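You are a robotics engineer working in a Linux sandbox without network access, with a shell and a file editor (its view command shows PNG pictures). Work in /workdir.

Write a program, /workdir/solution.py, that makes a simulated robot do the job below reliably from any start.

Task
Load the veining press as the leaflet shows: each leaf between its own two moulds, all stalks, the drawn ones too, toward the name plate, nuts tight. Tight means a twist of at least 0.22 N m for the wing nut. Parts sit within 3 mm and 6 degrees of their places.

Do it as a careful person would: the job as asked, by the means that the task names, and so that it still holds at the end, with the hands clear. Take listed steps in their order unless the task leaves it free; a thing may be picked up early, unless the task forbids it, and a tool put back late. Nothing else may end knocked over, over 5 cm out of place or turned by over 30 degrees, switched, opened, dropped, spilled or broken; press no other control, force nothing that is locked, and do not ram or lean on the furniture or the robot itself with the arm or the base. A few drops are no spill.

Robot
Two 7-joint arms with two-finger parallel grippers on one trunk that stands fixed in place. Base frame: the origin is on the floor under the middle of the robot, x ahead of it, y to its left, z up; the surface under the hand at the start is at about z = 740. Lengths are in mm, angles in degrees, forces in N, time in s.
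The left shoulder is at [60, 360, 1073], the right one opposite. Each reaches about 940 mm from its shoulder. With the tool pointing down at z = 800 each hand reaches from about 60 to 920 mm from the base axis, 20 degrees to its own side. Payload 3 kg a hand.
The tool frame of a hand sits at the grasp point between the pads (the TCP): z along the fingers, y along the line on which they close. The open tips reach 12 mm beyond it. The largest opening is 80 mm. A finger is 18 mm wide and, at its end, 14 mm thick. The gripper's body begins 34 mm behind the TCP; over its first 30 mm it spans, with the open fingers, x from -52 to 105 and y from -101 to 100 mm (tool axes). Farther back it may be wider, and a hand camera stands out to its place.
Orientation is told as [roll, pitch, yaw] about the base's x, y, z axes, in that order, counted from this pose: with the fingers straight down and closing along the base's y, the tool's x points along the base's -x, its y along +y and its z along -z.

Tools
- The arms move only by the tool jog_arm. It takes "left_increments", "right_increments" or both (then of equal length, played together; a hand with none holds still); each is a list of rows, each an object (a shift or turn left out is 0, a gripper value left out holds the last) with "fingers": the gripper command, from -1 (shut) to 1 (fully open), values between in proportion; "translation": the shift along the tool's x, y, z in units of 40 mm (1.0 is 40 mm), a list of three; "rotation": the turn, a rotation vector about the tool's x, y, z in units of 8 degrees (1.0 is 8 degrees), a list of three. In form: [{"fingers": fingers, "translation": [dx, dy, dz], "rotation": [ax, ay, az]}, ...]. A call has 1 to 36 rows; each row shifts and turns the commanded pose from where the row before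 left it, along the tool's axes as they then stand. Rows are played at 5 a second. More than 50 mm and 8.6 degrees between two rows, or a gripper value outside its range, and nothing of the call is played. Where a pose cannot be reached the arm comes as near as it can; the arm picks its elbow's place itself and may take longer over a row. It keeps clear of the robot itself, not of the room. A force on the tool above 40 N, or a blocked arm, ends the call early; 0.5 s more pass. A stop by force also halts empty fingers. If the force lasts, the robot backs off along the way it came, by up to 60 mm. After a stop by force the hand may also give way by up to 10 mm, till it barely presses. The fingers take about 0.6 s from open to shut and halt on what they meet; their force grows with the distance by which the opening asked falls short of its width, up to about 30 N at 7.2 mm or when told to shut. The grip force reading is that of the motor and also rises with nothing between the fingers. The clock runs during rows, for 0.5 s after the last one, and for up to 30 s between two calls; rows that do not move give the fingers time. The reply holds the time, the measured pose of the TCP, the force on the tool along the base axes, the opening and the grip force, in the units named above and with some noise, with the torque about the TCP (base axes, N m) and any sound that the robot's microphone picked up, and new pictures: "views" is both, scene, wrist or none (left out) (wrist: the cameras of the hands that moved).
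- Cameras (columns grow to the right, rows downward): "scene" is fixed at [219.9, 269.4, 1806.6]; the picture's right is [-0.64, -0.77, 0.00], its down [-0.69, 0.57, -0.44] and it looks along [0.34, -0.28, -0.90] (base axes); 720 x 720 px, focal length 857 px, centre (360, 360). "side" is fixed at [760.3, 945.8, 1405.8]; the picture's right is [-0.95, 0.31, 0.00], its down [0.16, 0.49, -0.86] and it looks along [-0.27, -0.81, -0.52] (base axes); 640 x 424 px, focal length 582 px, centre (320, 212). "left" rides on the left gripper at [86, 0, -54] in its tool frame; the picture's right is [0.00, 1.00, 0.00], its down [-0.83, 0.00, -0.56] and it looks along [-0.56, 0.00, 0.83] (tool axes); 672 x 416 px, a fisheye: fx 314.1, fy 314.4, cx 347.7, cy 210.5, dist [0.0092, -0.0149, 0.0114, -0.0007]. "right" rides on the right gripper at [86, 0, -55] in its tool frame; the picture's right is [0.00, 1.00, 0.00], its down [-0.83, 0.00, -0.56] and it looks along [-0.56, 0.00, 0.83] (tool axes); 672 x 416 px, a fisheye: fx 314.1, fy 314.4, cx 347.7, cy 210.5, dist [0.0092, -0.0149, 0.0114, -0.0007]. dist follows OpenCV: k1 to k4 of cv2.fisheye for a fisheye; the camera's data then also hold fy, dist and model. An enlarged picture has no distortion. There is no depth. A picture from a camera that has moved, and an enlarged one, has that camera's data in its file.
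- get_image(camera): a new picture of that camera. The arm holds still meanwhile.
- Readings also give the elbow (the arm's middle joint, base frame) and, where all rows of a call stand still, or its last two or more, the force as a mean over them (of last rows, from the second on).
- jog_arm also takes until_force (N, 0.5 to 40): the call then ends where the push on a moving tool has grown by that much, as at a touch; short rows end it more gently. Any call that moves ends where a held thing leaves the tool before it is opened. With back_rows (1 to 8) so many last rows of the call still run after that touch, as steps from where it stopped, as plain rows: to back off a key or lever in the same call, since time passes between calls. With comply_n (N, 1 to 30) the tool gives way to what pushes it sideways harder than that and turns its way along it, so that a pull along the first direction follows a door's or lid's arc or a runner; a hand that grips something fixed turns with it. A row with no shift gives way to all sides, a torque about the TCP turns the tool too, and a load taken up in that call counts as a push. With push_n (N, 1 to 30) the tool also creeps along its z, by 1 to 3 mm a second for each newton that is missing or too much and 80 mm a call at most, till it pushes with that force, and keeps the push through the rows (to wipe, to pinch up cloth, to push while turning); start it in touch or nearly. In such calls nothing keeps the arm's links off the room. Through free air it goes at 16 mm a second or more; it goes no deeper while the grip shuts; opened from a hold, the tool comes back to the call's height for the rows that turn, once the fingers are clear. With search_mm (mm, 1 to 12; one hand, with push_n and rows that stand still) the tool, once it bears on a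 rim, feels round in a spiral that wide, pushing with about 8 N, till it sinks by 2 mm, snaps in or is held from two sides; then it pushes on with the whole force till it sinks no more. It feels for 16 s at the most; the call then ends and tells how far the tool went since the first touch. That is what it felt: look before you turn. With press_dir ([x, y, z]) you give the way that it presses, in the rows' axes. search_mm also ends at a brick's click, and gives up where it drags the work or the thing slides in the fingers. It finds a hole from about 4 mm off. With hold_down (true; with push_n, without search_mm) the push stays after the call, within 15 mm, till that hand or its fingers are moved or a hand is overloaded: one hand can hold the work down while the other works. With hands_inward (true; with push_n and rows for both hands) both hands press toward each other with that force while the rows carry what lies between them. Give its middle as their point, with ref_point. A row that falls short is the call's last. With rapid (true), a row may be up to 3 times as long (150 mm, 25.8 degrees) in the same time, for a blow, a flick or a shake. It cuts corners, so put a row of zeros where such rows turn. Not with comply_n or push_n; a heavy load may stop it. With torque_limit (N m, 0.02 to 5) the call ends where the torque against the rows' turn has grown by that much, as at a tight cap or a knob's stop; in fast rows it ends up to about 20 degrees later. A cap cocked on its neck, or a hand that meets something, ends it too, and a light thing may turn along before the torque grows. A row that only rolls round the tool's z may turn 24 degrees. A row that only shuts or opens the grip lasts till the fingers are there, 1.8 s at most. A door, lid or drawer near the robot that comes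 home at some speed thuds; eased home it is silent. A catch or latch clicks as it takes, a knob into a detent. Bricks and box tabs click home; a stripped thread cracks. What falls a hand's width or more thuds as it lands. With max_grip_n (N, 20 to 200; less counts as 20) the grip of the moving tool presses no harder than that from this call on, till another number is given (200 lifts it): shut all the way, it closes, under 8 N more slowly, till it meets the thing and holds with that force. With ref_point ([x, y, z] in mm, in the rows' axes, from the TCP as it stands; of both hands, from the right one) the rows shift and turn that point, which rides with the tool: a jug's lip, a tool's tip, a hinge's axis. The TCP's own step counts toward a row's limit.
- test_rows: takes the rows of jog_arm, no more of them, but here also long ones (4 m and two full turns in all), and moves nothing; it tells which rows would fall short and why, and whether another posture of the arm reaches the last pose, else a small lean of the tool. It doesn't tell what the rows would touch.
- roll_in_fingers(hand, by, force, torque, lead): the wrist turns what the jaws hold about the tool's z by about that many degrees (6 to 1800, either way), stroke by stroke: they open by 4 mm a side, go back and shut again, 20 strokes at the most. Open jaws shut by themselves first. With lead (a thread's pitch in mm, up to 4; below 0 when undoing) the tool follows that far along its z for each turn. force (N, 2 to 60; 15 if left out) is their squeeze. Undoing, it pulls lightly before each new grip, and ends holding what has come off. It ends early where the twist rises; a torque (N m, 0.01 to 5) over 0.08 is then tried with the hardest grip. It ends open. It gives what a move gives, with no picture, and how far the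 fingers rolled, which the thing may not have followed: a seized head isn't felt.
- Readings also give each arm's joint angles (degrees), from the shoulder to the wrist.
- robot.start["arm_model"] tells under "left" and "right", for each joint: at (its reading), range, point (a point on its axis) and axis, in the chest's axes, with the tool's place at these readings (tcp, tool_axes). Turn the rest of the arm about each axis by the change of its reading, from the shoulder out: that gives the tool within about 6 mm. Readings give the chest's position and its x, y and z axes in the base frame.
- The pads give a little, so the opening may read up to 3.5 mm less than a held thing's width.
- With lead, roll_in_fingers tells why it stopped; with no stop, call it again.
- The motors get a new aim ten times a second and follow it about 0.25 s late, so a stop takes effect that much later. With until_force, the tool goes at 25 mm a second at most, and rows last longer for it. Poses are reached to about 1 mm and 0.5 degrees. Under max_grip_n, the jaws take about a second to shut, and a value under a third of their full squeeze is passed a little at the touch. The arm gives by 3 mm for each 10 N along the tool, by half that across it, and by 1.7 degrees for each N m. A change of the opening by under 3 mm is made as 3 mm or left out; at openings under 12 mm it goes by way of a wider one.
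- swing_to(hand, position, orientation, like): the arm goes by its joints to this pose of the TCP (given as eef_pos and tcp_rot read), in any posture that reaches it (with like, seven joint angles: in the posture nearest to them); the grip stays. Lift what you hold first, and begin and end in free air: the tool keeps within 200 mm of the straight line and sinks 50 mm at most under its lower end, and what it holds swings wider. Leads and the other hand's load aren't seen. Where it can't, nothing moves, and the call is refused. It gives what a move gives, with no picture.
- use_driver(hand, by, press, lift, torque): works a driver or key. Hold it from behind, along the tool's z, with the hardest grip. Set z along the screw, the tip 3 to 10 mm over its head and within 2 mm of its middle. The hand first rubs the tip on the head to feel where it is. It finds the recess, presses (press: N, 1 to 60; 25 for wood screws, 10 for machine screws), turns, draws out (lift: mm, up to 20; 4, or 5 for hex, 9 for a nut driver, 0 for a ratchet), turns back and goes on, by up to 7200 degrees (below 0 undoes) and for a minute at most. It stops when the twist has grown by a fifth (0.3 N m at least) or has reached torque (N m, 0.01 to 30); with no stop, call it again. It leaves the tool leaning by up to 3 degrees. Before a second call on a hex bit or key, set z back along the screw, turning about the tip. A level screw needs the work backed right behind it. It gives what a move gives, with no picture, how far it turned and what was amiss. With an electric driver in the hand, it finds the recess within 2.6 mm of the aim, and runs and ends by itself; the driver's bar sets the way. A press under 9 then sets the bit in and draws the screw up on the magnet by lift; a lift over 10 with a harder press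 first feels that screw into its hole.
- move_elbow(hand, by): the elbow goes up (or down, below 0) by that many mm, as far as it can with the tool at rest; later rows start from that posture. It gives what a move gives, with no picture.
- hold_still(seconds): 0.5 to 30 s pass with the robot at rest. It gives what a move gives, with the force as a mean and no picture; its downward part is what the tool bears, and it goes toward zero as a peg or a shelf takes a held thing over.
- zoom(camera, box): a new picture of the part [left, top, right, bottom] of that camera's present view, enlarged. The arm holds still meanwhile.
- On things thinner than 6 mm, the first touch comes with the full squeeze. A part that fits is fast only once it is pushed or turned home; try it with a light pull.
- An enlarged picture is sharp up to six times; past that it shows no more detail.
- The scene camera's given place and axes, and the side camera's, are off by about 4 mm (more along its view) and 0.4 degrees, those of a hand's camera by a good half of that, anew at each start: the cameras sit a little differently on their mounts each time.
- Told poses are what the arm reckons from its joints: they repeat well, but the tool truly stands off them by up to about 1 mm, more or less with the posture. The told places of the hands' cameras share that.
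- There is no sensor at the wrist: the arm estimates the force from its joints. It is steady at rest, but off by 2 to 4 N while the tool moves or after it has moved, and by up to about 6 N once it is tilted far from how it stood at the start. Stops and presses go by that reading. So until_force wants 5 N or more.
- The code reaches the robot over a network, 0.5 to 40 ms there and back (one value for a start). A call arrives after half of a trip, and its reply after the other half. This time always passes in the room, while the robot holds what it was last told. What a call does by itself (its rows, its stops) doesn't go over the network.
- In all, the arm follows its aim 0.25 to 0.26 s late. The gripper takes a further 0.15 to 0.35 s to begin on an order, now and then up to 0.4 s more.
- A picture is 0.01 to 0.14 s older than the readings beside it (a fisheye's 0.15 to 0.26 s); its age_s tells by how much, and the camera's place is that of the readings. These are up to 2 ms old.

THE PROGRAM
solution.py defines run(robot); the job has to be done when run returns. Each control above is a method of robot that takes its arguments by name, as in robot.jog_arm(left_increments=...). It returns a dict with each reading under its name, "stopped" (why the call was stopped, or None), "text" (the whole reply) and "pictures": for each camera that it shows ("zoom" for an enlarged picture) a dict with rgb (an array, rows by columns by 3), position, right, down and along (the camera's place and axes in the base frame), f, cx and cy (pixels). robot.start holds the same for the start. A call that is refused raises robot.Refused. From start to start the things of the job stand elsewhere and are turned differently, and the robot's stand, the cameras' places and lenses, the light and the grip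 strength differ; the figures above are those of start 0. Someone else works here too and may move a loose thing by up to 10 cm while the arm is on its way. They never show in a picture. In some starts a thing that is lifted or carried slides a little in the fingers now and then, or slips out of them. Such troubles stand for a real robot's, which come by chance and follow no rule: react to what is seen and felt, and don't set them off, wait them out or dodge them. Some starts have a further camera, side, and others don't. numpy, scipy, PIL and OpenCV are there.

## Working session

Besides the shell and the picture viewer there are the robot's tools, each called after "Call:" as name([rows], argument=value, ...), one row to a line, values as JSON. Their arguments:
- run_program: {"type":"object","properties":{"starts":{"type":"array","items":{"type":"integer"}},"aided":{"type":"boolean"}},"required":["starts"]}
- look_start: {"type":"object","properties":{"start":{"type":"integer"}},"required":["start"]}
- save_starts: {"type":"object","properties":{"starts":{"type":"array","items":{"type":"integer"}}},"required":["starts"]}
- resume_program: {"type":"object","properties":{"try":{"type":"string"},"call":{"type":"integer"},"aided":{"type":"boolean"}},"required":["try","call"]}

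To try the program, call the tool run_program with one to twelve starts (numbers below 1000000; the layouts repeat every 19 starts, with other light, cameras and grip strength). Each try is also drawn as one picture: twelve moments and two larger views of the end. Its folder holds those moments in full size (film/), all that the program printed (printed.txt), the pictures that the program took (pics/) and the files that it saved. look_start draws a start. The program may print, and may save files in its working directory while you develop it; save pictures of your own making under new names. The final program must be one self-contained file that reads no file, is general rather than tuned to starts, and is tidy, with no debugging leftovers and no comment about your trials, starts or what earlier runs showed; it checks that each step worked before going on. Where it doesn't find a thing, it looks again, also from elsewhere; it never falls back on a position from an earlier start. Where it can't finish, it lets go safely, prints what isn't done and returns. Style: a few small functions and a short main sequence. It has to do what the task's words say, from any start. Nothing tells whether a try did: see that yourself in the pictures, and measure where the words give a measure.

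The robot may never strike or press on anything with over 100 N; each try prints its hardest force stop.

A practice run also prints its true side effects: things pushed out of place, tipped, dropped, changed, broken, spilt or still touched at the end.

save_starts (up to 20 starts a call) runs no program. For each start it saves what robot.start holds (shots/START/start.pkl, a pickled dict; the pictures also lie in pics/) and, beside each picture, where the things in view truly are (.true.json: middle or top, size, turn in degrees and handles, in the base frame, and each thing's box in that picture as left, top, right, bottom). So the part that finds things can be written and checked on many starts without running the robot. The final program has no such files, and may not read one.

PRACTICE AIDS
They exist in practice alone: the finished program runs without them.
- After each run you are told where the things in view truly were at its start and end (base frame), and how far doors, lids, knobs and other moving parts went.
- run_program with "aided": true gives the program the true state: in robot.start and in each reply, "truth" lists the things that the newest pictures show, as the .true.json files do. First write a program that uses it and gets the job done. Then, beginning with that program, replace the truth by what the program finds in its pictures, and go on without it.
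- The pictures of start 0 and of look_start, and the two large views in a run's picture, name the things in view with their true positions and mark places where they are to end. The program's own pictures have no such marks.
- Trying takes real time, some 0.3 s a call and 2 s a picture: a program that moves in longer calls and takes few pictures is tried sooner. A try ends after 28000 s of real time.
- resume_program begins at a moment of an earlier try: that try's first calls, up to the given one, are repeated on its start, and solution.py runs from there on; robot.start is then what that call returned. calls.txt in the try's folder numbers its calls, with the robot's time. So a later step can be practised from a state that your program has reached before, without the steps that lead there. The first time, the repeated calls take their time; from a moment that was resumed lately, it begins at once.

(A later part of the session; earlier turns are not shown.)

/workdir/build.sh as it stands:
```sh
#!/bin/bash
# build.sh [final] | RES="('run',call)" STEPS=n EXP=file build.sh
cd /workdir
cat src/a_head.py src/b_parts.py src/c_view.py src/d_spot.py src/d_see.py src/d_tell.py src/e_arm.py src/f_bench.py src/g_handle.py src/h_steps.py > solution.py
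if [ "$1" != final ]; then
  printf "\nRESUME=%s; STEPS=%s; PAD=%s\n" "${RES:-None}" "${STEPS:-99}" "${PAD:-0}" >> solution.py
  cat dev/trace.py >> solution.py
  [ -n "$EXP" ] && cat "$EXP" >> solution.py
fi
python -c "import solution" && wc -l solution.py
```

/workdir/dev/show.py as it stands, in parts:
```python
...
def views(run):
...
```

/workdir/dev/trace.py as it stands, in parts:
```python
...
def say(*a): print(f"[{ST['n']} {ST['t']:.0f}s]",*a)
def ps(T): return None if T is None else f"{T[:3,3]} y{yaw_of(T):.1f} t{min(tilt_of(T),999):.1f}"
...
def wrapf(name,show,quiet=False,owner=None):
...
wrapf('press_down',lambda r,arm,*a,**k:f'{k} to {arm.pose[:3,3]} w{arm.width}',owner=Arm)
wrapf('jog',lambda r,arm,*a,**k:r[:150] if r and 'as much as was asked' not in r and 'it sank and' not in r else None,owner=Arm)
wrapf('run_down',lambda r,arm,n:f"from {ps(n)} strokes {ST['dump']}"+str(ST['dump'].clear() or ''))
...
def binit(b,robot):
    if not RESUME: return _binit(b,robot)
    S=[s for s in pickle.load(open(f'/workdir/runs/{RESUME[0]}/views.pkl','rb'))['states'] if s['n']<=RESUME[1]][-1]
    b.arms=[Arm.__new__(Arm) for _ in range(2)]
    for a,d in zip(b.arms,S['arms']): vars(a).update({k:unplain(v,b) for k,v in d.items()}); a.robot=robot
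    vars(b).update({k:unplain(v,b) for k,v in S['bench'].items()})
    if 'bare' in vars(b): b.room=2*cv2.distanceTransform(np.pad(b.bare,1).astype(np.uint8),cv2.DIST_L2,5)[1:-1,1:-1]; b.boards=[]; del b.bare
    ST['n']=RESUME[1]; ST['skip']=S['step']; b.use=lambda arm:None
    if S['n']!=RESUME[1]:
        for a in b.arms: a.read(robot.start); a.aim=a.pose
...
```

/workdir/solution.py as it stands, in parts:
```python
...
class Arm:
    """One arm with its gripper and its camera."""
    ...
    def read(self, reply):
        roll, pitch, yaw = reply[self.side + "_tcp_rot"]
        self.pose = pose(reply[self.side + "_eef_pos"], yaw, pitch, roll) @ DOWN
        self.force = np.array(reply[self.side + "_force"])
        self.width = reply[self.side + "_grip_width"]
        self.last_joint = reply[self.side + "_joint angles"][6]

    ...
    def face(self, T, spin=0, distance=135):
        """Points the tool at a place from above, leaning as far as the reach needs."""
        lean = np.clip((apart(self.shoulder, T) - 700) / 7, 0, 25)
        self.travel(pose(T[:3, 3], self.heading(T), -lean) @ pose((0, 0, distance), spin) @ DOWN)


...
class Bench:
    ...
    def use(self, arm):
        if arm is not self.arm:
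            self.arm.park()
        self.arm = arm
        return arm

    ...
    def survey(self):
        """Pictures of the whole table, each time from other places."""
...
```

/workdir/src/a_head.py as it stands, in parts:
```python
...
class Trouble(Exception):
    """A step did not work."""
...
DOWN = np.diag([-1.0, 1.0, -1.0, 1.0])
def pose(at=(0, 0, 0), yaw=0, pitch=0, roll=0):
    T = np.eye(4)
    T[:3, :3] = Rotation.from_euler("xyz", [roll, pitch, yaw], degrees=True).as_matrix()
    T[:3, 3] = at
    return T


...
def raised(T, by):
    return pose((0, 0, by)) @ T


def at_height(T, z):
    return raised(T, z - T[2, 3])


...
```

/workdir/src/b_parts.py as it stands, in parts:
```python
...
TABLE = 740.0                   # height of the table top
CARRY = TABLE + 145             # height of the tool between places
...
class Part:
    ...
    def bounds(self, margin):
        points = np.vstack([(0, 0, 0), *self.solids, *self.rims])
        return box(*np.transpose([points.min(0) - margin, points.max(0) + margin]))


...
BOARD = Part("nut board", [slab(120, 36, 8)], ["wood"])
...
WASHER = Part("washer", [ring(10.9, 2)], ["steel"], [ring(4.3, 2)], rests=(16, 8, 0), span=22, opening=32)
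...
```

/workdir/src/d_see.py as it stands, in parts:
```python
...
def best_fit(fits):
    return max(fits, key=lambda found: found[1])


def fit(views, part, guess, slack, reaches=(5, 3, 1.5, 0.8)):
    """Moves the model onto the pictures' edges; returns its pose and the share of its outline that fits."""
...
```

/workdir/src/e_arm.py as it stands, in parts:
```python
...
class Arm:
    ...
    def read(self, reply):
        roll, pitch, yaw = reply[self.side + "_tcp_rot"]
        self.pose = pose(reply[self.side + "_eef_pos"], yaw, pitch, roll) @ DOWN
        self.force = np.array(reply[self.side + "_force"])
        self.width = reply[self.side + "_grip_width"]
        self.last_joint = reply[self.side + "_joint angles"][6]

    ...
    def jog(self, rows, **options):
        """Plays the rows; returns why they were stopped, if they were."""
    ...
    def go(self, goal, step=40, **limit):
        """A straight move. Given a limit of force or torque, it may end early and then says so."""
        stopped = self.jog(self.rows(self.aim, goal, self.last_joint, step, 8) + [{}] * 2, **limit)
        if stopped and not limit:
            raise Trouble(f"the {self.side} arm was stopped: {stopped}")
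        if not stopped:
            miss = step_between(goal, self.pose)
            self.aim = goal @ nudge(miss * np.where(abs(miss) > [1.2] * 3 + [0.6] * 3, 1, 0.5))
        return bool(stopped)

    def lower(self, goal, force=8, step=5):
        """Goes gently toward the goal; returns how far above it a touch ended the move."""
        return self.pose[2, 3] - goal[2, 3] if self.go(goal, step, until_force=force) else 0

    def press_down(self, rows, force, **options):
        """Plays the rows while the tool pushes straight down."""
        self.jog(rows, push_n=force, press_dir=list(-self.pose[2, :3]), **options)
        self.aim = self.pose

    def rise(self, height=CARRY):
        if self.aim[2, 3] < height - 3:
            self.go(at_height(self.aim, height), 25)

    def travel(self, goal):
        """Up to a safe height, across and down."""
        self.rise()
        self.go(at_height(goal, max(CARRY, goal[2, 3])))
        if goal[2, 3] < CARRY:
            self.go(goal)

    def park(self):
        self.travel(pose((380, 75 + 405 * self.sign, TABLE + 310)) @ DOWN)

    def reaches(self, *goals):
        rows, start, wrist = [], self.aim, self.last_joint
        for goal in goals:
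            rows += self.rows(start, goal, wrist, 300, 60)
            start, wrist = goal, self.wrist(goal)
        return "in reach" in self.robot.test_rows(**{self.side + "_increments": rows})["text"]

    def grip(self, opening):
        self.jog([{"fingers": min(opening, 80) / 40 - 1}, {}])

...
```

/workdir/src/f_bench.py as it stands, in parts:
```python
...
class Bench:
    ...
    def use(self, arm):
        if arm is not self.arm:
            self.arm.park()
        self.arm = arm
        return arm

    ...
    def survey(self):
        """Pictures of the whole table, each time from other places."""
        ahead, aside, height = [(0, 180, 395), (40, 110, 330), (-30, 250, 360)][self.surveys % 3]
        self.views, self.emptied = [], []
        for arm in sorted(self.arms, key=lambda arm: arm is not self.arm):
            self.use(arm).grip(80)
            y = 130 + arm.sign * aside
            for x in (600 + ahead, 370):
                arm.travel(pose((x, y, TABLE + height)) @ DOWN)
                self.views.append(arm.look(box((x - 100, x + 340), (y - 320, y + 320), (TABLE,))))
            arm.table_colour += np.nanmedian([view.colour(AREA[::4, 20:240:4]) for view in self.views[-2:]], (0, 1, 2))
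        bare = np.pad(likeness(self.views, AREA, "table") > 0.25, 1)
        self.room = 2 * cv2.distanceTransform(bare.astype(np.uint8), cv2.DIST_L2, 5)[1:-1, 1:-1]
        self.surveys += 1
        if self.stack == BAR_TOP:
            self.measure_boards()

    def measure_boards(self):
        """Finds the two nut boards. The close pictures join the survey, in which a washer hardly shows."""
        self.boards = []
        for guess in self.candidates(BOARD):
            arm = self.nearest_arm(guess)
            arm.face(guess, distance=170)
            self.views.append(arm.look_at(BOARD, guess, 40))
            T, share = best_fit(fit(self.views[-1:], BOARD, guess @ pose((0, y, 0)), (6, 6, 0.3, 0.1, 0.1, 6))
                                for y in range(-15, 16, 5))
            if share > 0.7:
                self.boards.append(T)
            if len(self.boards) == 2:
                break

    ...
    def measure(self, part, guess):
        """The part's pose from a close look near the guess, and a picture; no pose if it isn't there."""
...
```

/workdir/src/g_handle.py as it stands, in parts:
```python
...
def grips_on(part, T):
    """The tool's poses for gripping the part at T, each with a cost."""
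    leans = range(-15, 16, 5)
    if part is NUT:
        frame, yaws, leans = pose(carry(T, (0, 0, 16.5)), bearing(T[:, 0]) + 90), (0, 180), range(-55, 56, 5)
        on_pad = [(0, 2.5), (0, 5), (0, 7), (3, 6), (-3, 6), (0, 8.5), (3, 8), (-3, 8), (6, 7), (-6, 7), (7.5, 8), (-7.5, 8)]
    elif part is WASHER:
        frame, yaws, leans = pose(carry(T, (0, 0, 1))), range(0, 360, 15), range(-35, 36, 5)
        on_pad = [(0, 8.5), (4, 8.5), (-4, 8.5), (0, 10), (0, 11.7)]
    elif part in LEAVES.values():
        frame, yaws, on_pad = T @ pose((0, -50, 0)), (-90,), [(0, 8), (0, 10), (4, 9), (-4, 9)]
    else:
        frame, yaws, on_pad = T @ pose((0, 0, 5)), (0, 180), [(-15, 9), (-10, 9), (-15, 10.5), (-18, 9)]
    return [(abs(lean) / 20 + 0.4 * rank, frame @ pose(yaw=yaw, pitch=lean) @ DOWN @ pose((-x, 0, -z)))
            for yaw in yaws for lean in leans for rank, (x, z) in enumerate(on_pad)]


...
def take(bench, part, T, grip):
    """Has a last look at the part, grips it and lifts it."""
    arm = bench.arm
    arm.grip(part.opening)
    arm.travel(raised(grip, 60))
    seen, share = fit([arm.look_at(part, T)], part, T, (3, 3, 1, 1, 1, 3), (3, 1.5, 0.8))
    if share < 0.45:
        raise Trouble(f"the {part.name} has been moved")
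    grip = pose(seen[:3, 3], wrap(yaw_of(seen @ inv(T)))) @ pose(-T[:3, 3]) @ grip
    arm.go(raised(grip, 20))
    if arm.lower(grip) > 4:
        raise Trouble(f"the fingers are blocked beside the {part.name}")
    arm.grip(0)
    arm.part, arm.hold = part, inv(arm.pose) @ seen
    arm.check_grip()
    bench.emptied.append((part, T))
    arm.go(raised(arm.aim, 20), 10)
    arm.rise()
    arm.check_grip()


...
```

View /workdir/runs/026_start6/film.png

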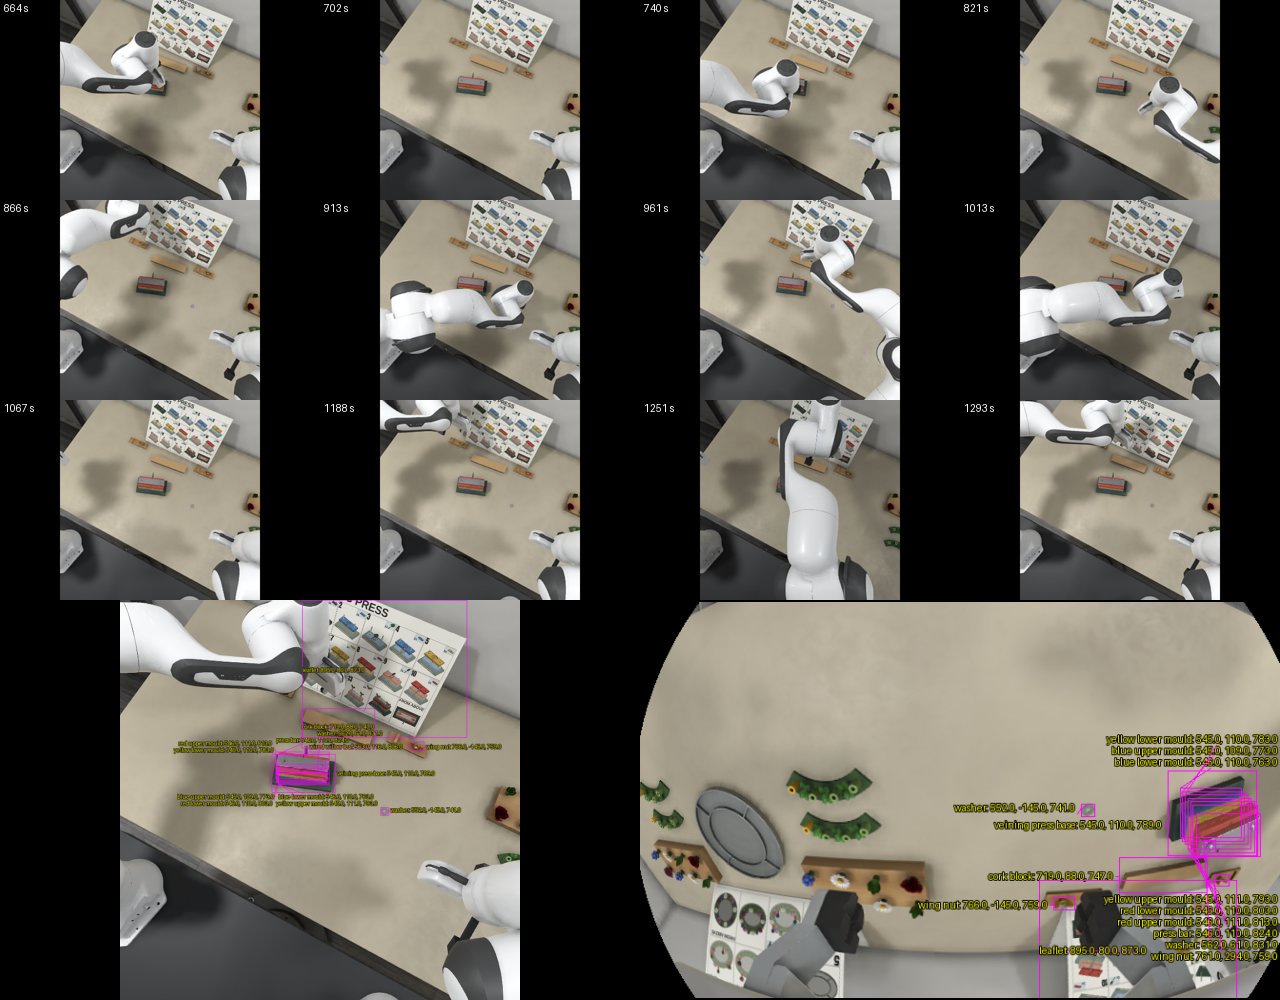

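```bash
cd /workdir && cat > dev/exp1.py <<'E'

def experiment(bench):
    arm=bench.arm=bench.arms[1]; r=arm.robot
    for a in bench.arms: say(a.side,ps(a.pose@DOWN),r.start[a.side+'_joint angles'],r.start[a.side+'_elbow'])
    print(r.start['arm_model']['right']['range'])
    grip=pose((765.9,-84.4,766.3),15)@DOWN
    def test(*goals):
        rows, start, wrist = [], arm.aim, arm.last_joint
        for goal in goals:
            rows += arm.rows(start, goal, wrist, 300, 60); start, wrist = goal, arm.wrist(goal)
        print(len(rows),r.test_rows(right_increments=rows)['text'][:600])
    test(at_height(grip,CARRY),grip)
    for yaw in (0,45,90):
        place=pose((529.3,159.4,845),yaw)@DOWN
        test(at_height(grip,CARRY),grip,at_height(grip,CARRY),at_height(place,CARRY),place)
    place=pose((529.3,159.4,885),45)@DOWN
    arm.travel(place); say(ps(arm.pose@DOWN),ST['last']['text'])
E
RES="('026_start6',563)" EXP=dev/exp1.py ./build.sh
```

```text
1274 solution.py
```

Call:
resume_program(try="026_start6", call=563, aided=true)

```text
start 6: the program ran to its end; ended at 780 s after 6 calls; force stops 0; side effects: none; picture: runs/027_start6/film.png
truly, at the start (base frame, mm): veining press base middle [545.0, 110.0, 789.0], turned 109.0 degrees; blue lower mould middle [509.0, 326.0, 745.0], turned -83.0 degrees; wired rose leaf middle [708.0, 13.0, 755.0], turned -85.0 degrees; blue upper mould middle [680.0, -119.0, 745.0], turned -102.0 degrees; yellow lower mould middle [683.0, 305.0, 745.0], turned -93.0 degrees; wired round leaf middle [695.0, 160.0, 755.0], turned -85.0 degrees; yellow upper mould middle [407.0, -149.0, 745.0], turned -114.0 degrees; red lower mould middle [389.0, 208.0, 745.0], turned -103.0 degrees; wired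 willow leaf middle [702.0, 86.0, 755.0], turned -85.0 degrees; red upper mould middle [563.0, -165.0, 745.0], turned -65.0 degrees; press bar middle [509.0, -24.0, 746.0], turned 175.0 degrees; washer middle [760.0, 355.0, 757.0], turned -88.0 degrees; washer middle [766.0, -84.0, 757.0], turned -90.0 degrees; wing nut middle [761.0, 294.0, 759.0], turned -88.0 degrees; wing nut middle [766.0, -145.0, 759.0], turned -90.0 degrees; red rose pick middle [677.0, -427.0, 769.0], turned -90.0 degrees
truly, at the end (base frame, mm): veining press base middle [545.0, 110.0, 789.0], turned 109.0 degrees; blue lower mould middle [546.0, 110.0, 763.0], turned 109.0 degrees; wired rose leaf middle [565.0, 117.0, 766.0], turned 109.0 degrees; blue upper mould middle [545.0, 109.0, 773.0], turned 109.0 degrees; yellow lower mould middle [545.0, 110.0, 783.0], turned 109.0 degrees; wired round leaf middle [565.0, 117.0, 786.0], turned 109.0 degrees; yellow upper mould middle [545.0, 111.0, 793.0], turned 109.0 degrees; red lower mould middle [546.0, 110.0, 803.0], turned 109.0 degrees; wired willow leaf middle [563.0, 116.0, 806.0], turned 108.0 degrees; red upper mould middle [546.0, 111.0, 813.0], turned 109.0 degrees; press bar middle [546.0, 110.0, 824.0], turned 110.0 degrees; washer middle [562.0, 61.0, 831.0], turned -140.0 degrees; washer middle [766.0, -84.0, 757.0], turned -90.0 degrees; wing nut middle [761.0, 294.0, 759.0], turned -89.0 degrees; wing nut middle [766.0, -145.0, 759.0], turned -90.0 degrees; cork block middle [719.0, 88.0, 747.0], turned -85.0 degrees
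[563 0s] ===== 13 put_washer 52.0
[563 0s] left [ 380.2  479.7 1050.1] y0.0 t0.1 [5.7, -39.7, -24.9, 155.5, -17.7, 62.7, -5.6] [-80.0, 409.0, 1364.0]
[563 0s] right [755.9 -85.6 864.6] y55.9 t9.9 [158.6, -68.0, -116.8, 81.6, -68.0, 60.4, -4.2] [372.9, -402.9, 1157.0]
[[-164.0, 164.0], [-99.0, 99.0], [-164.0, 164.0], [6.0, 174.0], [-164.0, 164.0], [-33.0, 179.0], [-209.0, 119.0]]
2 every row is in reach
6 right hand would fall short: row 4, 5, 6 (row 4: joint 1 at its end (1 is at the shoulder); short by 16.0 mm and 0.0 degrees; another posture of the arm reaches the last pose)
6 right hand would fall short: row 4, 5, 6 (row 4: joint 1 at its end (1 is at the shoulder); short by 16.0 mm and 1.0 degrees; another posture of the arm reaches the last pose)
6 right hand would fall short: row 4, 5, 6 (row 4: joint 1 at its end (1 is at the shoulder); short by 16.0 mm and 4.0 degrees; another posture of the arm reaches the last pose)
[569 780s]   short right [   6.1 -134.8   -0.7    2.2   -3.4   -4.6] [529.3 159.4 885. ] y45.0 t0.0
[569 780s] [620.3  59.8 885.7] y49.6 t4.0 time: 779.8
left_eef_pos: [380.4, 479.6, 1050.1]
left_tcp_rot: [0.0, 0.1, 0.0]
left_force: [0.2, 0.0, -0.5]
left_ft_torque: [0.03, 0.01, -0.16]
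left_grip_width: 80.0
left_gripper_force: 0.0
left_joint angles: [5.8, -39.6, -24.9, 155.4, -17.7, 62.7, -5.6]
left_elbow: [-80.0, 409.0, 1364.0]
right_eef_pos: [620.3, 59.8, 885.7]
right_tcp_rot: [-2.3, -3.3, 49.7]
right_force: [-1.8, -0.3, 0.2]
right_ft_torque: [0.07, -0.28, -0.05]
right_grip_width: 79.6
right_gripper_force: 0.1
right_joint angles: [163.7, -87.2, -90.5, 88.9, -90.6, 87.4, 23.0]
right_elbow: [386.1, -369.9, 1088.1]
right hand out of reach, approached as far as the arm can: row 6 (row 6: joint 1 at its end (1 is at the shoulder); short by 23.0 mm and 1.0 degrees)
right joints allow a turn about the tool's z of: [90.0, -230.0]
chest position: [-0.0, 0.2, 1073.0]
chest axes: [[1.0, 0.0, -0.0001], [0.0, 1.0, 0.0], [0.0001, 0.0, 1.0]]
END real 2 s
```

```bash
cd /workdir && cat > dev/exp1.py <<'E'

def experiment(bench):
    go0=Arm.go
    def go(self,goal,*a,**k):
        r=go0(self,goal,*a,**k); say(self.side,goal[:3,3],np.round(ST['last'][self.side+'_joint angles']).astype(int),ST['last'][self.side+'_elbow']); return r
    Arm.go=go
    bench.survey()
    for arm in bench.arms[::-1]:
        bench.use(arm); r=arm.robot
        for at,q2 in (((600,arm.sign*260,1020),20),((380,75+405*arm.sign,1050),-30),((600,arm.sign*260,1020),20)):
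            try:
                d=r.swing_to(hand=arm.side,position=list(at),orientation=[0,0,0],like=[0,q2,0,100,0,70,0]); arm.read(d); arm.aim=arm.pose
                say('swing',arm.side,arm.pose[:3,3],d[arm.side+'_joint angles'],d[arm.side+'_elbow'],d['stopped'],[l for l in d['text'].split('\n') if ':' not in l[:22]])
            except r.Refused as e: say('refused',e)
        arm.face(pose((766,130+arm.sign*230,750))); arm.face(pose((530,130-arm.sign*30,830)))
E
RES="('026_start6',485)" EXP=dev/exp1.py ./build.sh; sed -i "s/RESUME=('026_start6',485)/RESUME=('023_start6',485)/" solution.py
```

```text
1272 solution.py
```

Call:
resume_program(try="023_start6", call=485, aided=true)

```text
start 6: the program ran to its end; ended at 732 s after 36 calls; force stops 0; side effects: none; picture: runs/028_start6/film.png
truly, at the start (base frame, mm): veining press base middle [545.0, 110.0, 789.0], turned 109.0 degrees; blue lower mould middle [509.0, 326.0, 745.0], turned -83.0 degrees; wired rose leaf middle [708.0, 13.0, 755.0], turned -85.0 degrees; blue upper mould middle [680.0, -119.0, 745.0], turned -102.0 degrees; yellow lower mould middle [683.0, 305.0, 745.0], turned -93.0 degrees; wired round leaf middle [695.0, 160.0, 755.0], turned -85.0 degrees; yellow upper mould middle [407.0, -149.0, 745.0], turned -114.0 degrees; red lower mould middle [389.0, 208.0, 745.0], turned -103.0 degrees; wired willow leaf middle [702.0, 86.0, 755.0], turned -85.0 degrees; red upper mould middle [563.0, -165.0, 745.0], turned -65.0 degrees; press bar middle [509.0, -24.0, 746.0], turned 175.0 degrees; washer middle [760.0, 355.0, 757.0], turned -88.0 degrees; washer middle [766.0, -84.0, 757.0], turned -90.0 degrees; wing nut middle [761.0, 294.0, 759.0], turned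 -88.0 degrees; wing nut middle [766.0, -145.0, 759.0], turned -90.0 degrees; red rose pick middle [677.0, -427.0, 769.0], turned -90.0 degrees
truly, at the end (base frame, mm): veining press base middle [545.0, 110.0, 789.0], turned 109.0 degrees; blue lower mould middle [546.0, 110.0, 763.0], turned 109.0 degrees; blue upper mould middle [545.0, 109.0, 773.0], turned 109.0 degrees; yellow lower mould middle [545.0, 110.0, 783.0], turned 109.0 degrees; wired round leaf middle [565.0, 117.0, 786.0], turned 109.0 degrees; yellow upper mould middle [545.0, 111.0, 793.0], turned 109.0 degrees; red lower mould middle [546.0, 110.0, 803.0], turned 109.0 degrees; wired willow leaf middle [563.0, 116.0, 807.0], turned 109.0 degrees; red upper mould middle [546.0, 111.0, 814.0], turned 109.0 degrees; press bar middle [545.0, 110.0, 825.0], turned 109.0 degrees; washer middle [760.0, 355.0, 757.0], turned -88.0 degrees; washer middle [766.0, -84.0, 757.0], turned -90.0 degrees; wing nut middle [761.0, 294.0, 759.0], turned -88.0 degrees; wing nut middle [766.0, -145.0, 759.0], turned -90.0 degrees; cork block middle [719.0, 88.0, 747.0], turned -85.0 degrees; leaflet middle [895.0, 80.0, 873.0], turned -90.0 degrees
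[485 0s] ===== 11 survey
[487 667s] left [ 640.  240. 1070.] [ 11   8   1 109   0  64  12] [182.1, 336.1, 1375.0]
[490 670s] left [ 370.  240. 1070.] [ 15 -40   6 155   4  64  18] [-76.1, 388.3, 1369.0]
[493 674s] left [ 380.  480. 1050.] [ -1 -38 -19 156 -13  62 -10] [-74.0, 384.1, 1369.9]
[495 678s] right [ 640.   20. 1070.] [ 67  35 -46  80  25  76  20] [202.0, -174.0, 1300.8]
[498 682s] right [ 370.   20. 1070.] [ 98 -14 -45 129 -11  61  59] [119.8, -370.3, 1394.0]
[500 683s] candidates nut board [[750, 318], [758, -118], [716, 36], [706, 144], [740, 182]]
[501 686s] right [ 380. -330. 1050.] [ 59 -60 -48 156 -41  78  41] [-14.0, -603.0, 1278.0]
[502 689s] left [750. 318. 910.] [11 35 -9 93  6 52 -4] [305.8, 325.0, 1285.0]
[505 693s] left [ 380.  480. 1050.] [  0 -38 -19 156 -13  62  -9] [-74.0, 386.0, 1370.0]
[506 697s] right [ 742.5 -123.4  909.2] [ 157  -55 -123   86  -52   60   26] [350.0, -405.9, 1216.1]
[508 698s] measure_boards ['[761.2 318.4 739.9] y-268.5 t0.0', '[ 766.4 -120.2  739.9] y-270.0 t0.0']
[509 703s] swing right [ 599.8 -260.  1019.9] [14.9, 3.4, -4.4, 122.2, 0.3, 54.5, 10.4] [159.1, -340.1, 1384.2] None []
[510 706s] swing right [ 380.4 -330.  1050. ] [-55.3, -66.9, 51.8, 154.8, 46.5, 83.5, -35.6] [-41.1, -100.1, 1244.0] None []
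[511 708s] swing right [ 600.3 -260.3 1019.7] [9.2, 3.4, 1.3, 122.2, -0.2, 54.4, 10.4] [160.2, -341.9, 1383.9] None []
[512 711s] right [ 749.5 -106.1  885. ] [18 41  2 88 -2 44  1] [315.0, -273.0, 1257.0]
[513 712s] right [ 749.5 -106.1  883.9] [18 41  2 88 -2 43  1] [316.0, -272.1, 1256.1]
[514 714s] right [529.8 159.8 965. ] [38 33 13 88 -8 60  5] [238.9, -199.1, 1293.0]
[515 718s] right [ 380. -330. 1050.] [ 12 -41  -6 159  -4  62   9] [-80.1, -398.1, 1365.9]
[516 720s] swing left [ 600.2  259.3 1019.5] [14.5, 3.5, -4.0, 122.2, 0.2, 54.4, 10.5] [160.0, 340.0, 1382.9] None []
[517 722s] swing left [ 379.7  479.7 1050.3] [26.4, -49.2, -42.9, 154.1, -33.3, 69.9, 8.0] [-94.0, 498.9, 1324.7] None []
[518 725s] swing left [ 600.2  260.9 1020. ] [17.9, 3.4, -7.6, 122.3, 0.6, 54.3, 9.8] [158.9, 339.9, 1384.2] None []
[519 727s] left [764. 360. 885.] [ 4 39 -5 90  4 50 -2] [321.9, 348.0, 1268.1]
[520 729s] left [764. 360. 885.] [ 4 39 -5 90  4 50 -2] [322.9, 348.0, 1266.1]
[521 732s] left [530. 100. 965.] [ 22   6   7 128  -1  46   1] [162.8, 308.1, 1378.9]
END real 37 s
```

```bash
cd /workdir && cut -c1-200 runs/028_start6/printed.txt | head -24
```

```text
[485 0s] ===== 11 survey
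[487 667s] left [ 640.  240. 1070.] [ 11   8   1 109   0  64  12] [182.1, 336.1, 1375.0]
[490 670s] left [ 370.  240. 1070.] [ 15 -40   6 155   4  64  18] [-76.1, 388.3, 1369.0]
[493 674s] left [ 380.  480. 1050.] [ -1 -38 -19 156 -13  62 -10] [-74.0, 384.1, 1369.9]
[495 678s] right [ 640.   20. 1070.] [ 67  35 -46  80  25  76  20] [202.0, -174.0, 1300.8]
[498 682s] right [ 370.   20. 1070.] [ 98 -14 -45 129 -11  61  59] [119.8, -370.3, 1394.0]
[500 683s] candidates nut board [[750, 318], [758, -118], [716, 36], [706, 144], [740, 182]]
[501 686s] right [ 380. -330. 1050.] [ 59 -60 -48 156 -41  78  41] [-14.0, -603.0, 1278.0]
[502 689s] left [750. 318. 910.] [11 35 -9 93  6 52 -4] [305.8, 325.0, 1285.0]
[505 693s] left [ 380.  480. 1050.] [  0 -38 -19 156 -13  62  -9] [-74.0, 386.0, 1370.0]
[506 697s] right [ 742.5 -123.4  909.2] [ 157  -55 -123   86  -52   60   26] [350.0, -405.9, 1216.1]
[508 698s] measure_boards ['[761.2 318.4 739.9] y-268.5 t0.0', '[ 766.4 -120.2  739.9] y-270.0 t0.0']
[509 703s] swing right [ 599.8 -260.  1019.9] [14.9, 3.4, -4.4, 122.2, 0.3, 54.5, 10.4] [159.1, -340.1, 1384.2] None []
[510 706s] swing right [ 380.4 -330.  1050. ] [-55.3, -66.9, 51.8, 154.8, 46.5, 83.5, -35.6] [-41.1, -100.1, 1244.0] None []
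[511 708s] swing right [ 600.3 -260.3 1019.7] [9.2, 3.4, 1.3, 122.2, -0.2, 54.4, 10.4] [160.2, -341.9, 1383.9] None []
[512 711s] right [ 749.5 -106.1  885. ] [18 41  2 88 -2 44  1] [315.0, -273.0, 1257.0]
[513 712s] right [ 749.5 -106.1  883.9] [18 41  2 88 -2 43  1] [316.0, -272.1, 1256.1]
[514 714s] right [529.8 159.8 965. ] [38 33 13 88 -8 60  5] [238.9, -199.1, 1293.0]
[515 718s] right [ 380. -330. 1050.] [ 12 -41  -6 159  -4  62   9] [-80.1, -398.1, 1365.9]
[516 720s] swing left [ 600.2  259.3 1019.5] [14.5, 3.5, -4.0, 122.2, 0.2, 54.4, 10.5] [160.0, 340.0, 1382.9] None []
[517 722s] swing left [ 379.7  479.7 1050.3] [26.4, -49.2, -42.9, 154.1, -33.3, 69.9, 8.0] [-94.0, 498.9, 1324.7] None []
[518 725s] swing left [ 600.2  260.9 1020. ] [17.9, 3.4, -7.6, 122.3, 0.6, 54.3, 9.8] [158.9, 339.9, 1384.2] None []
[519 727s] left [764. 360. 885.] [ 4 39 -5 90  4 50 -2] [321.9, 348.0, 1268.1]
[520 729s] left [764. 360. 885.] [ 4 39 -5 90  4 50 -2] [322.9, 348.0, 1266.1]
```

```bash
cd /workdir && python - <<'E'
def sub(path,a,b):
    s=open(path).read(); assert s.count(a)==1,(path,a,s.count(a)); open(path,'w').write(s.replace(a,b))
sub('src/e_arm.py','''        self.last_joint = reply[self.side + "_joint angles"][6]''','''        self.joints = reply[self.side + "_joint angles"]''')
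sub('src/e_arm.py','self.rows(self.aim, goal, self.last_joint, step, 8)','self.rows(self.aim, goal, self.joints[6], step, 8)')
sub('src/e_arm.py','[], self.aim, self.last_joint','[], self.aim, self.joints[6]')
sub('src/e_arm.py','''    def reaches(self''','''    def unfold(self):
        """Swings from the parked pose toward the table, into a posture with the elbow up and no twist."""
        self.read(self.robot.swing_to(hand=self.side, position=[600, 80 + 180 * self.sign, TABLE + 290],
                                      orientation=[0, 0, 0], like=[20, 20, 0, 100, 0, 70, 20]))
        self.aim = self.pose

    def reaches(self''')
sub('src/f_bench.py','''        if arm is not self.arm:
            self.arm.park()
        self.arm = arm
        return arm''','''        if arm is not self.arm or abs(arm.joints[2]) > 60:
            self.arm.park()
            self.arm = arm
            arm.unfold()
        return arm''')
sub('src/f_bench.py','for x in (600 + ahead, 370):','for x in (370, 600 + ahead):')
s=open('dev/trace.py').read()
s=s.replace("a.robot=robot\n","a.robot=robot; a.joints=robot.start[a.side+'_joint angles']\n")
s=s.replace("wrapf('jog'","wrapf('park',lambda r,arm:f'{arm.side} twisted {arm.joints}' if abs(arm.joints[2])>60 else None,owner=Arm)\nwrapf('jog'")
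open('dev/trace.py','w').write(s)
E
cat > dev/exp1.py <<'E'

def experiment(bench):
    arm=bench.arm=bench.arms[1]; r=arm.robot; T=pose((529.4,-146.3,740))
    for k,(limit,hold) in enumerate([(20,0),(20,0),(20,1),(20,1),(200,0),(200,1)]):
        T,_=bench.measure(WASHER,T); arm=bench.arm
        grip=pose(T[:3,3]+(0,0,10),15*k)@DOWN
        arm.grip(30); arm.travel(raised(grip,20)); arm.go(raised(grip,6),5)
        arm.lower(raised(grip,-2),5,1); say('touched',arm.pose[:3,3],arm.force)
        if hold: arm.press_down([{}]*3,4); say('pressed',arm.pose[:3,3],arm.force)
        arm.jog([{'fingers':-1},{}],max_grip_n=limit); say('shut',limit,arm.width,arm.pose[:3,3],arm.force,ST['last'][arm.side+'_gripper_force'])
        arm.go(raised(arm.aim,20),5); say('lifted',arm.width)
        arm.jog([{'fingers':-1},{}],max_grip_n=200); say('hard',arm.width)
        arm.jog([{'fingers':-1},{}],max_grip_n=20)
        arm.go(raised(arm.aim,-17),5); arm.grip(32); arm.rise()
E
RES="('026_start6',635)" EXP=dev/exp1.py ./build.sh
```

```text
1279 solution.py
```

Call:
resume_program(try="026_start6", call=635, aided=true)

```text
start 6: the program ran to its end; ended at 1033 s after 144 calls; force stops 0; side effects: none; picture: runs/029_start6/film.png
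truly, at the start (base frame, mm): veining press base middle [545.0, 110.0, 789.0], turned 109.0 degrees; blue lower mould middle [509.0, 326.0, 745.0], turned -83.0 degrees; wired rose leaf middle [708.0, 13.0, 755.0], turned -85.0 degrees; blue upper mould middle [680.0, -119.0, 745.0], turned -102.0 degrees; yellow lower mould middle [683.0, 305.0, 745.0], turned -93.0 degrees; wired round leaf middle [695.0, 160.0, 755.0], turned -85.0 degrees; yellow upper mould middle [407.0, -149.0, 745.0], turned -114.0 degrees; red lower mould middle [389.0, 208.0, 745.0], turned -103.0 degrees; wired willow leaf middle [702.0, 86.0, 755.0], turned -85.0 degrees; red upper mould middle [563.0, -165.0, 745.0], turned -65.0 degrees; press bar middle [509.0, -24.0, 746.0], turned 175.0 degrees; washer middle [760.0, 355.0, 757.0], turned -88.0 degrees; washer middle [766.0, -84.0, 757.0], turned -90.0 degrees; wing nut middle [761.0, 294.0, 759.0], turned -88.0 degrees; wing nut middle [766.0, -145.0, 759.0], turned -90.0 degrees; red rose pick middle [677.0, -427.0, 769.0], turned -90.0 degrees
truly, at the end (base frame, mm): veining press base middle [545.0, 110.0, 789.0], turned 109.0 degrees; blue lower mould middle [546.0, 110.0, 763.0], turned 109.0 degrees; blue upper mould middle [545.0, 109.0, 773.0], turned 109.0 degrees; yellow lower mould middle [545.0, 110.0, 783.0], turned 109.0 degrees; wired round leaf middle [565.0, 117.0, 786.0], turned 109.0 degrees; yellow upper mould middle [545.0, 111.0, 793.0], turned 109.0 degrees; red lower mould middle [546.0, 110.0, 803.0], turned 109.0 degrees; wired willow leaf middle [563.0, 116.0, 806.0], turned 108.0 degrees; red upper mould middle [546.0, 111.0, 813.0], turned 109.0 degrees; press bar middle [546.0, 110.0, 824.0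], turned 110.0 degrees; washer middle [562.0, 61.0, 831.0], turned -140.0 degrees; washer middle [526.0, -152.0, 741.0], turned -36.0 degrees; wing nut middle [761.0, 294.0, 759.0], turned -89.0 degrees; wing nut middle [766.0, -145.0, 759.0], turned -90.0 degrees; nut board middle [766.0, -120.0, 748.0], turned -90.0 degrees; red rose pick middle [677.0, -427.0, 769.0], turned -90.0 degrees
[635 0s] ===== 13 put_washer 52.0
[648 839s] measure washer v6 [ 529.1 -146.4  740.1] y5.0 t0.2 q1.00
[654 850s] lower touch 4.0 at [ 529.  -146.5  752.1] aim [ 529.1 -146.4  748.1]
[654 850s] touched [ 529.  -146.5  752.1] [-1.  -0.8  1.2]
[655 851s] shut 20 20.8 [ 529.1 -146.4  752.2] [-2.2 -1.1  0.1] 20.5
[656 853s] lifted 20.8
[657 854s] hard 20.6
[671 872s] measure washer v8 [ 529.1 -146.7  740.3] y5.0 t0.1 q1.00
[677 884s] lower touch 3.9 at [ 528.9 -146.3  752.2] aim [ 529.1 -146.7  748.3]
[677 884s] touched [ 528.9 -146.3  752.2] [-1.1  0.3  1.1]
[678 886s] shut 20 19.7 [ 529.  -146.3  752.2] [-1.   0.3  1.2] 20.4
[679 888s] lifted 19.7
[680 889s] hard 19.3
[694 907s] measure washer v10 [ 525.9 -147.8  740.1] y5.0 t0.2 q1.00
[700 918s] lower touch 4.0 at [ 525.7 -147.8  752.1] aim [ 525.9 -147.8  748.1]
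[700 918s] touched [ 525.7 -147.8  752.1] [-0.9  0.8  0.5]
[701 919s] press_down {} to [ 525.8 -147.8  752.1] w29.6
[701 919s] pressed [ 525.8 -147.8  752.1] [-2.5  0.7  5.3]
[702 921s] shut 20 20.8 [ 526.2 -147.6  752. ] [-2.3 -0.3  2. ] 20.8
[703 923s] lifted 20.8
[704 924s] hard 20.6
[718 942s] measure washer v12 [ 526.1 -148.3  739.8] y5.0 t0.2 q1.00
[724 953s] lower touch 4.1 at [ 526.5 -147.9  751.9] aim [ 526.1 -148.3  747.8]
[724 953s] touched [ 526.5 -147.9  751.9] [-2.2 -0.9  1.9]
[725 954s] press_down {} to [ 526.5 -148.   751.9] w29.6
[725 954s] pressed [ 526.5 -148.   751.9] [-3.1 -1.4  4.4]
[726 956s] shut 20 19.5 [ 527.  -148.3  752. ] [-2.7  0.1  4. ] 20.3
[727 958s] lifted 19.5
[728 959s] hard 19.3
[742 977s] measure washer v14 [ 528.  -146.4  740.2] y0.0 t0.2 q1.00
[748 988s] lower touch 3.6 at [ 528.5 -145.9  751.8] aim [ 528.  -146.4  748.2]
[748 988s] touched [ 528.5 -145.9  751.8] [-0.8 -0.6  2.7]
[749 989s] shut 200 19.5 [ 528.5 -145.9  751.8] [-0.9 -0.2  2.2] 35.0
[750 991s] lifted 19.5
[751 992s] hard 19.5
[765 1011s] measure washer v16 [ 526.  -150.1  739.6] y5.0 t0.1 q1.00
[771 1022s] lower touch 4.5 at [ 526.  -149.6  752.1] aim [ 526.  -150.1  747.6]
[771 1022s] touched [ 526.  -149.6  752.1] [-1.6  0.6  0.3]
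[772 1023s] press_down {} to [ 526.4 -149.7  752. ] w29.6
[772 1023s] pressed [ 526.4 -149.7  752. ] [-2.8 -0.1  3.4]
[773 1024s] shut 200 19.3 [ 526.4 -149.7  752.1] [-2.3  0.3  3.4] 35.2
[774 1026s] lifted 19.3
[775 1027s] hard 19.3
END real 125 s
```

```bash
cd /workdir && python - <<'E'
def sub(path,a,b):
    s=open(path).read(); assert s.count(a)==1,(path,a,s.count(a)); open(path,'w').write(s.replace(a,b))
sub('src/e_arm.py','''    def grip(self, opening):
        self.jog([{"fingers": min(opening, 80) / 40 - 1}, {}])''','''    def grip(self, opening, squeeze=200):
        self.jog([{"fingers": min(opening, 80) / 40 - 1}, {}], max_grip_n=squeeze)''')
sub('src/g_handle.py','''    arm.go(raised(grip, 20))
    if arm.lower(grip) > 4:
        raise Trouble(f"the fingers are blocked beside the {part.name}")
    arm.grip(0)
''','''    arm.go(raised(grip, 20))
    if arm.lower(grip) > 4:
        raise Trouble(f"the fingers are blocked beside the {part.name}")
    if part.span < 30 and T[2, 3] < TABLE + 11:       # a thin thing that lies flat: rest the tips beside it
        arm.lower(raised(grip, -4), 5, 1)
    arm.grip(0, 20 if part.span < 30 else 200)
''')
sub('src/g_handle.py','[(0, 8), (0, 10), (4, 9), (-4, 9)]','[(0, 8), (0, 10), (4, 9), (-4, 9), (0, 11.7)]')
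E
cd dev; cat > q.py <<'E'
from show import *
V=views('026_start6')
bad=[i for i,r in enumerate(V.recs) if r['fits'] and r['fits'][0][0]=='nut board' and r['fits'][0][3][1,3]<-100]
print([(i,round(max(f[2] for f in V.recs[i]['fits']),2)) for i in bad])
import os; os.system(f'python show.py 026_start6 "{bad[:6]}" 3 450')
E
python q.py
```

```text
[(9, np.float64(0.99)), (31, np.float64(0.98)), (42, np.float64(0.54)), (53, np.float64(0.56)), (69, np.float64(0.98)), (80, np.float64(0.54)), (92, np.float64(0.45))]
```

View /tmp/a.png

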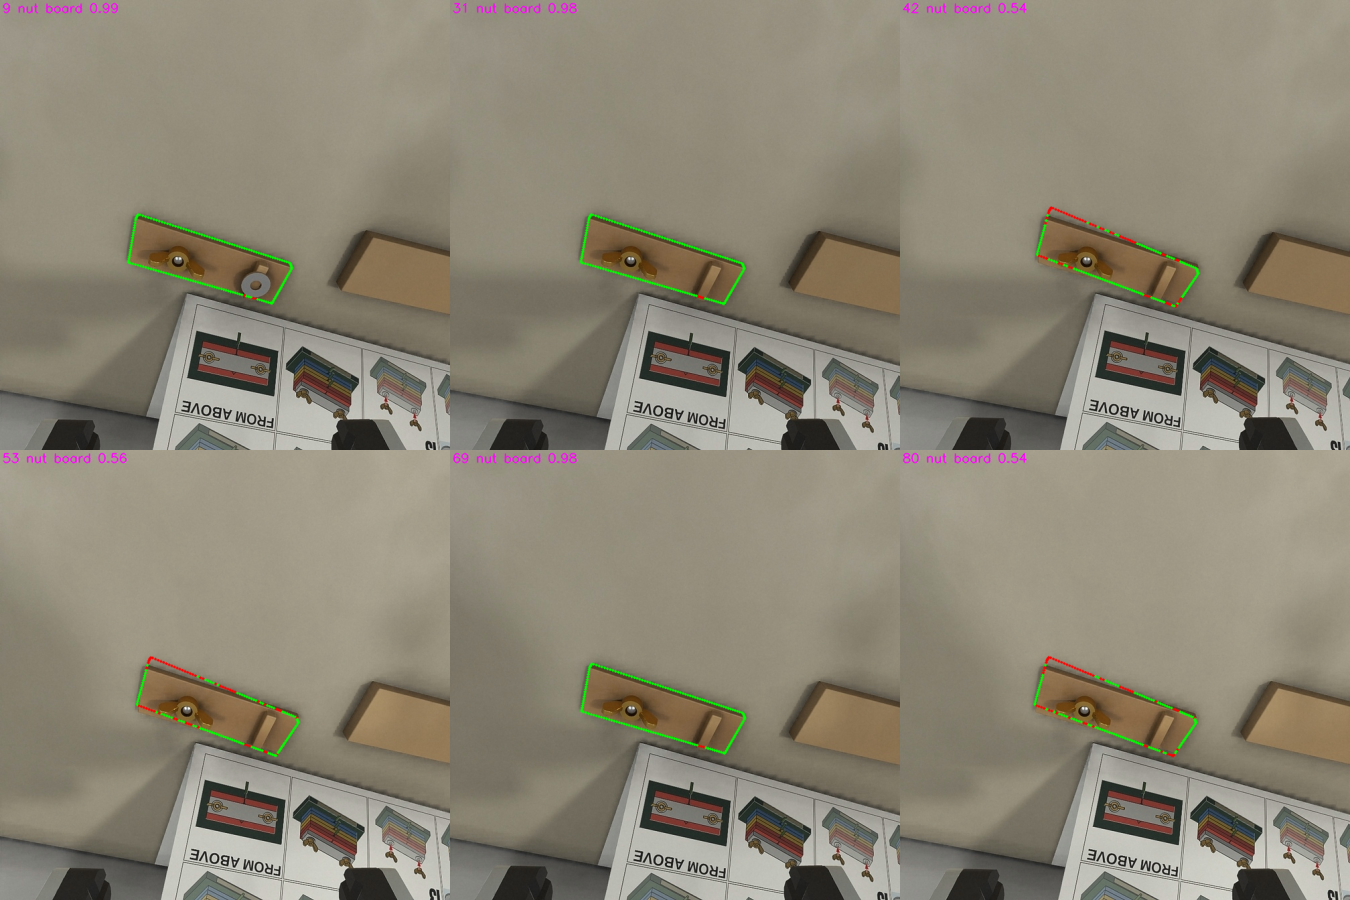

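```bash
cd /workdir && python - <<'E'
def sub(path,a,b):
    s=open(path).read(); assert s.count(a)==1,(path,a,s.count(a)); open(path,'w').write(s.replace(a,b))
sub('src/f_bench.py','''            T, share = best_fit(fit(self.views[-1:], BOARD, guess @ pose((0, y, 0)), (6, 6, 0.3, 0.1, 0.1, 6))
                                for y in range(-15, 16, 5))''','''            T, share = best_fit(fit(self.views[-1:], BOARD, guess @ pose((0, y, 0), yaw), (6, 6, 0.3, 0.1, 0.1, 6))
                                for y in range(-12, 13, 6) for yaw in (-6, 0, 6))''')
sub('src/b_parts.py','''        points = np.vstack([(0, 0, 0), *self.solids, *self.rims])
''','''        points, margin = np.vstack([(0, 0, 0), *self.solids, *self.rims]), np.array([margin, margin, 1])
''')
E
RES="('026_start6',552)" ./build.sh
```

```text
1267 solution.py
```

Call:
resume_program(try="026_start6", call=552, aided=true)

```text
start 6: the program ran to its end; ended at 1967 s after 729 calls; force stops 0; side effects: none; picture: runs/030_start6/film.png
truly, at the start (base frame, mm): veining press base middle [545.0, 110.0, 789.0], turned 109.0 degrees; blue lower mould middle [509.0, 326.0, 745.0], turned -83.0 degrees; wired rose leaf middle [708.0, 13.0, 755.0], turned -85.0 degrees; blue upper mould middle [680.0, -119.0, 745.0], turned -102.0 degrees; yellow lower mould middle [683.0, 305.0, 745.0], turned -93.0 degrees; wired round leaf middle [695.0, 160.0, 755.0], turned -85.0 degrees; yellow upper mould middle [407.0, -149.0, 745.0], turned -114.0 degrees; red lower mould middle [389.0, 208.0, 745.0], turned -103.0 degrees; wired willow leaf middle [702.0, 86.0, 755.0], turned -85.0 degrees; red upper mould middle [563.0, -165.0, 745.0], turned -65.0 degrees; press bar middle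 [509.0, -24.0, 746.0], turned 175.0 degrees; washer middle [760.0, 355.0, 757.0], turned -88.0 degrees; washer middle [766.0, -84.0, 757.0], turned -90.0 degrees; wing nut middle [761.0, 294.0, 759.0], turned -88.0 degrees; wing nut middle [766.0, -145.0, 759.0], turned -90.0 degrees; red rose pick middle [677.0, -427.0, 769.0], turned -90.0 degrees
truly, at the end (base frame, mm): veining press base middle [549.0, 116.0, 789.0], turned 105.0 degrees; blue lower mould middle [550.0, 116.0, 763.0], turned 105.0 degrees; wired rose leaf middle [570.0, 121.0, 766.0], turned 105.0 degrees; blue upper mould middle [549.0, 115.0, 773.0], turned 105.0 degrees; yellow lower mould middle [549.0, 116.0, 783.0], turned 105.0 degrees; wired round leaf middle [570.0, 121.0, 786.0], turned 105.0 degrees; yellow upper mould middle [550.0, 117.0, 793.0], turned 105.0 degrees; red lower mould middle [550.0, 116.0, 803.0], turned 105.0 degrees; wired willow leaf middle [568.0, 120.0, 806.0], turned 104.0 degrees; red upper mould middle [550.0, 117.0, 812.0], turned 105.0 degrees; press bar middle [550.0, 116.0, 823.0], turned 105.0 degrees; washer middle [563.0, 66.0, 830.0], turned -145.0 degrees; washer middle [536.0, 167.0, 830.0], turned -23.0 degrees; wing nut middle [563.0, 66.0, 842.0], turned 169.0 degrees; wing nut middle [536.0, 166.0, 842.0], turned 39.0 degrees; nut board middle [766.0, -120.0, 748.0], turned -90.0 degrees
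_pose v74 q0.96 [540.3 159.8 834.5] y-104.8 t0.2
[1000 1510s] measure wing nut v74 [540.3 159.8 834.5] y-104.8 t0.2 q0.96
Setback: the nut is not down on its washer
[1018 1534s] candidates nut board [[766, -120], [760, 320], [706, 138], [716, 30], [740, 182]]
[1026 1547s] measure_boards ['[ 766.2 -120.6  739.9] y-270.0 t0.0', '[761.5 318.8 740. ] y-268.7 t0.0']
[1036 1559s] nut_pose v83 q0.98 [540.2 159.9 834.6] y-104.8 t0.2
[1036 1559s] measure wing nut v83 [540.2 159.9 834.6] y-104.8 t0.2 q0.98
Setback: the fingers miss the wings of the nut
[1067 1624s] candidates nut board [[766, -120], [760, 318], [708, 138], [718, 30], [742, 182]]
[1075 1638s] measure_boards ['[ 766.1 -120.6  739.8] y-270.0 t0.0', '[761.3 319.2 740. ] y-268.7 t0.0']
[1085 1650s] nut_pose v92 q0.96 [540.2 159.7 832.9] y22.1 t0.1
[1085 1650s] measure wing nut v92 [540.2 159.7 832.9] y22.1 t0.1 q0.96
[1129 1732s]   short left [-4.9  3.2 -0.1 -0.1  0.  -0.3] [540.2 159.7 854.6] y22.4 t0.0
[1131 1735s]   short left [-3.7  0.9 -1.   0.2 -0.3 -0.3] [540.2 159.7 854.5] y6.0 t0.0
[1143 1758s]   short left [-6.9  5.2  4.2 -0.1 -0.3  0.2] [540.2 159.7 854.5] y22.4 t0.0
Setback: the fingers miss the wings of the nut
[1163 1786s] candidates nut board [[760, 320], [770, -120], [706, 140], [714, 32], [740, 184]]
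[1173 1806s] measure_boards ['[761.2 318.9 739.9] y-268.7 t0.0', '[ 766.3 -120.4  739.9] y-269.7 t0.0']
[1185 1825s] nut_pose v101 q0.97 [536.5 166.2 830.8] y-141.2 t0.2
[1185 1825s] measure wing nut v101 [536.5 166.2 830.8] y-141.2 t0.2 q0.97
[1185 1825s] candidates wing nut [[606, 116]]
[1200 1846s] nut_pose v104 q0.00 None
[1200 1846s] measure wing nut v104 None q0.00
Setback: no wing nut was found
[1219 1871s] candidates nut board [[766, -120], [760, 320], [706, 138], [716, 30], [740, 182]]
[1227 1885s] measure_boards ['[ 766.  -120.4  739.8] y-270.0 t0.0', '[761.3 318.9 740. ] y-268.7 t0.0']
[1227 1885s] candidates wing nut []
Setback: no wing nut was found
[1245 1911s] candidates nut board [[766, -120], [760, 318], [716, 36], [706, 144], [740, 182]]
[1253 1925s] measure_boards ['[ 765.9 -120.5  739.9] y-270.0 t0.0', '[761.3 318.9 739.9] y-268.7 t0.0']
[1253 1925s] candidates wing nut []
Setback: no wing nut was found
[1271 1950s] candidates nut board [[760, 320], [768, -120], [706, 138], [736, 32], [740, 184]]
[1281 1967s] measure_boards ['[761.2 318.9 739.9] y-268.7 t0.0', '[ 766.  -120.3  739.9] y-269.9 t0.0']
Stopped: too many setbacks. Not done: last check of a nut
END real 1610 s
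```

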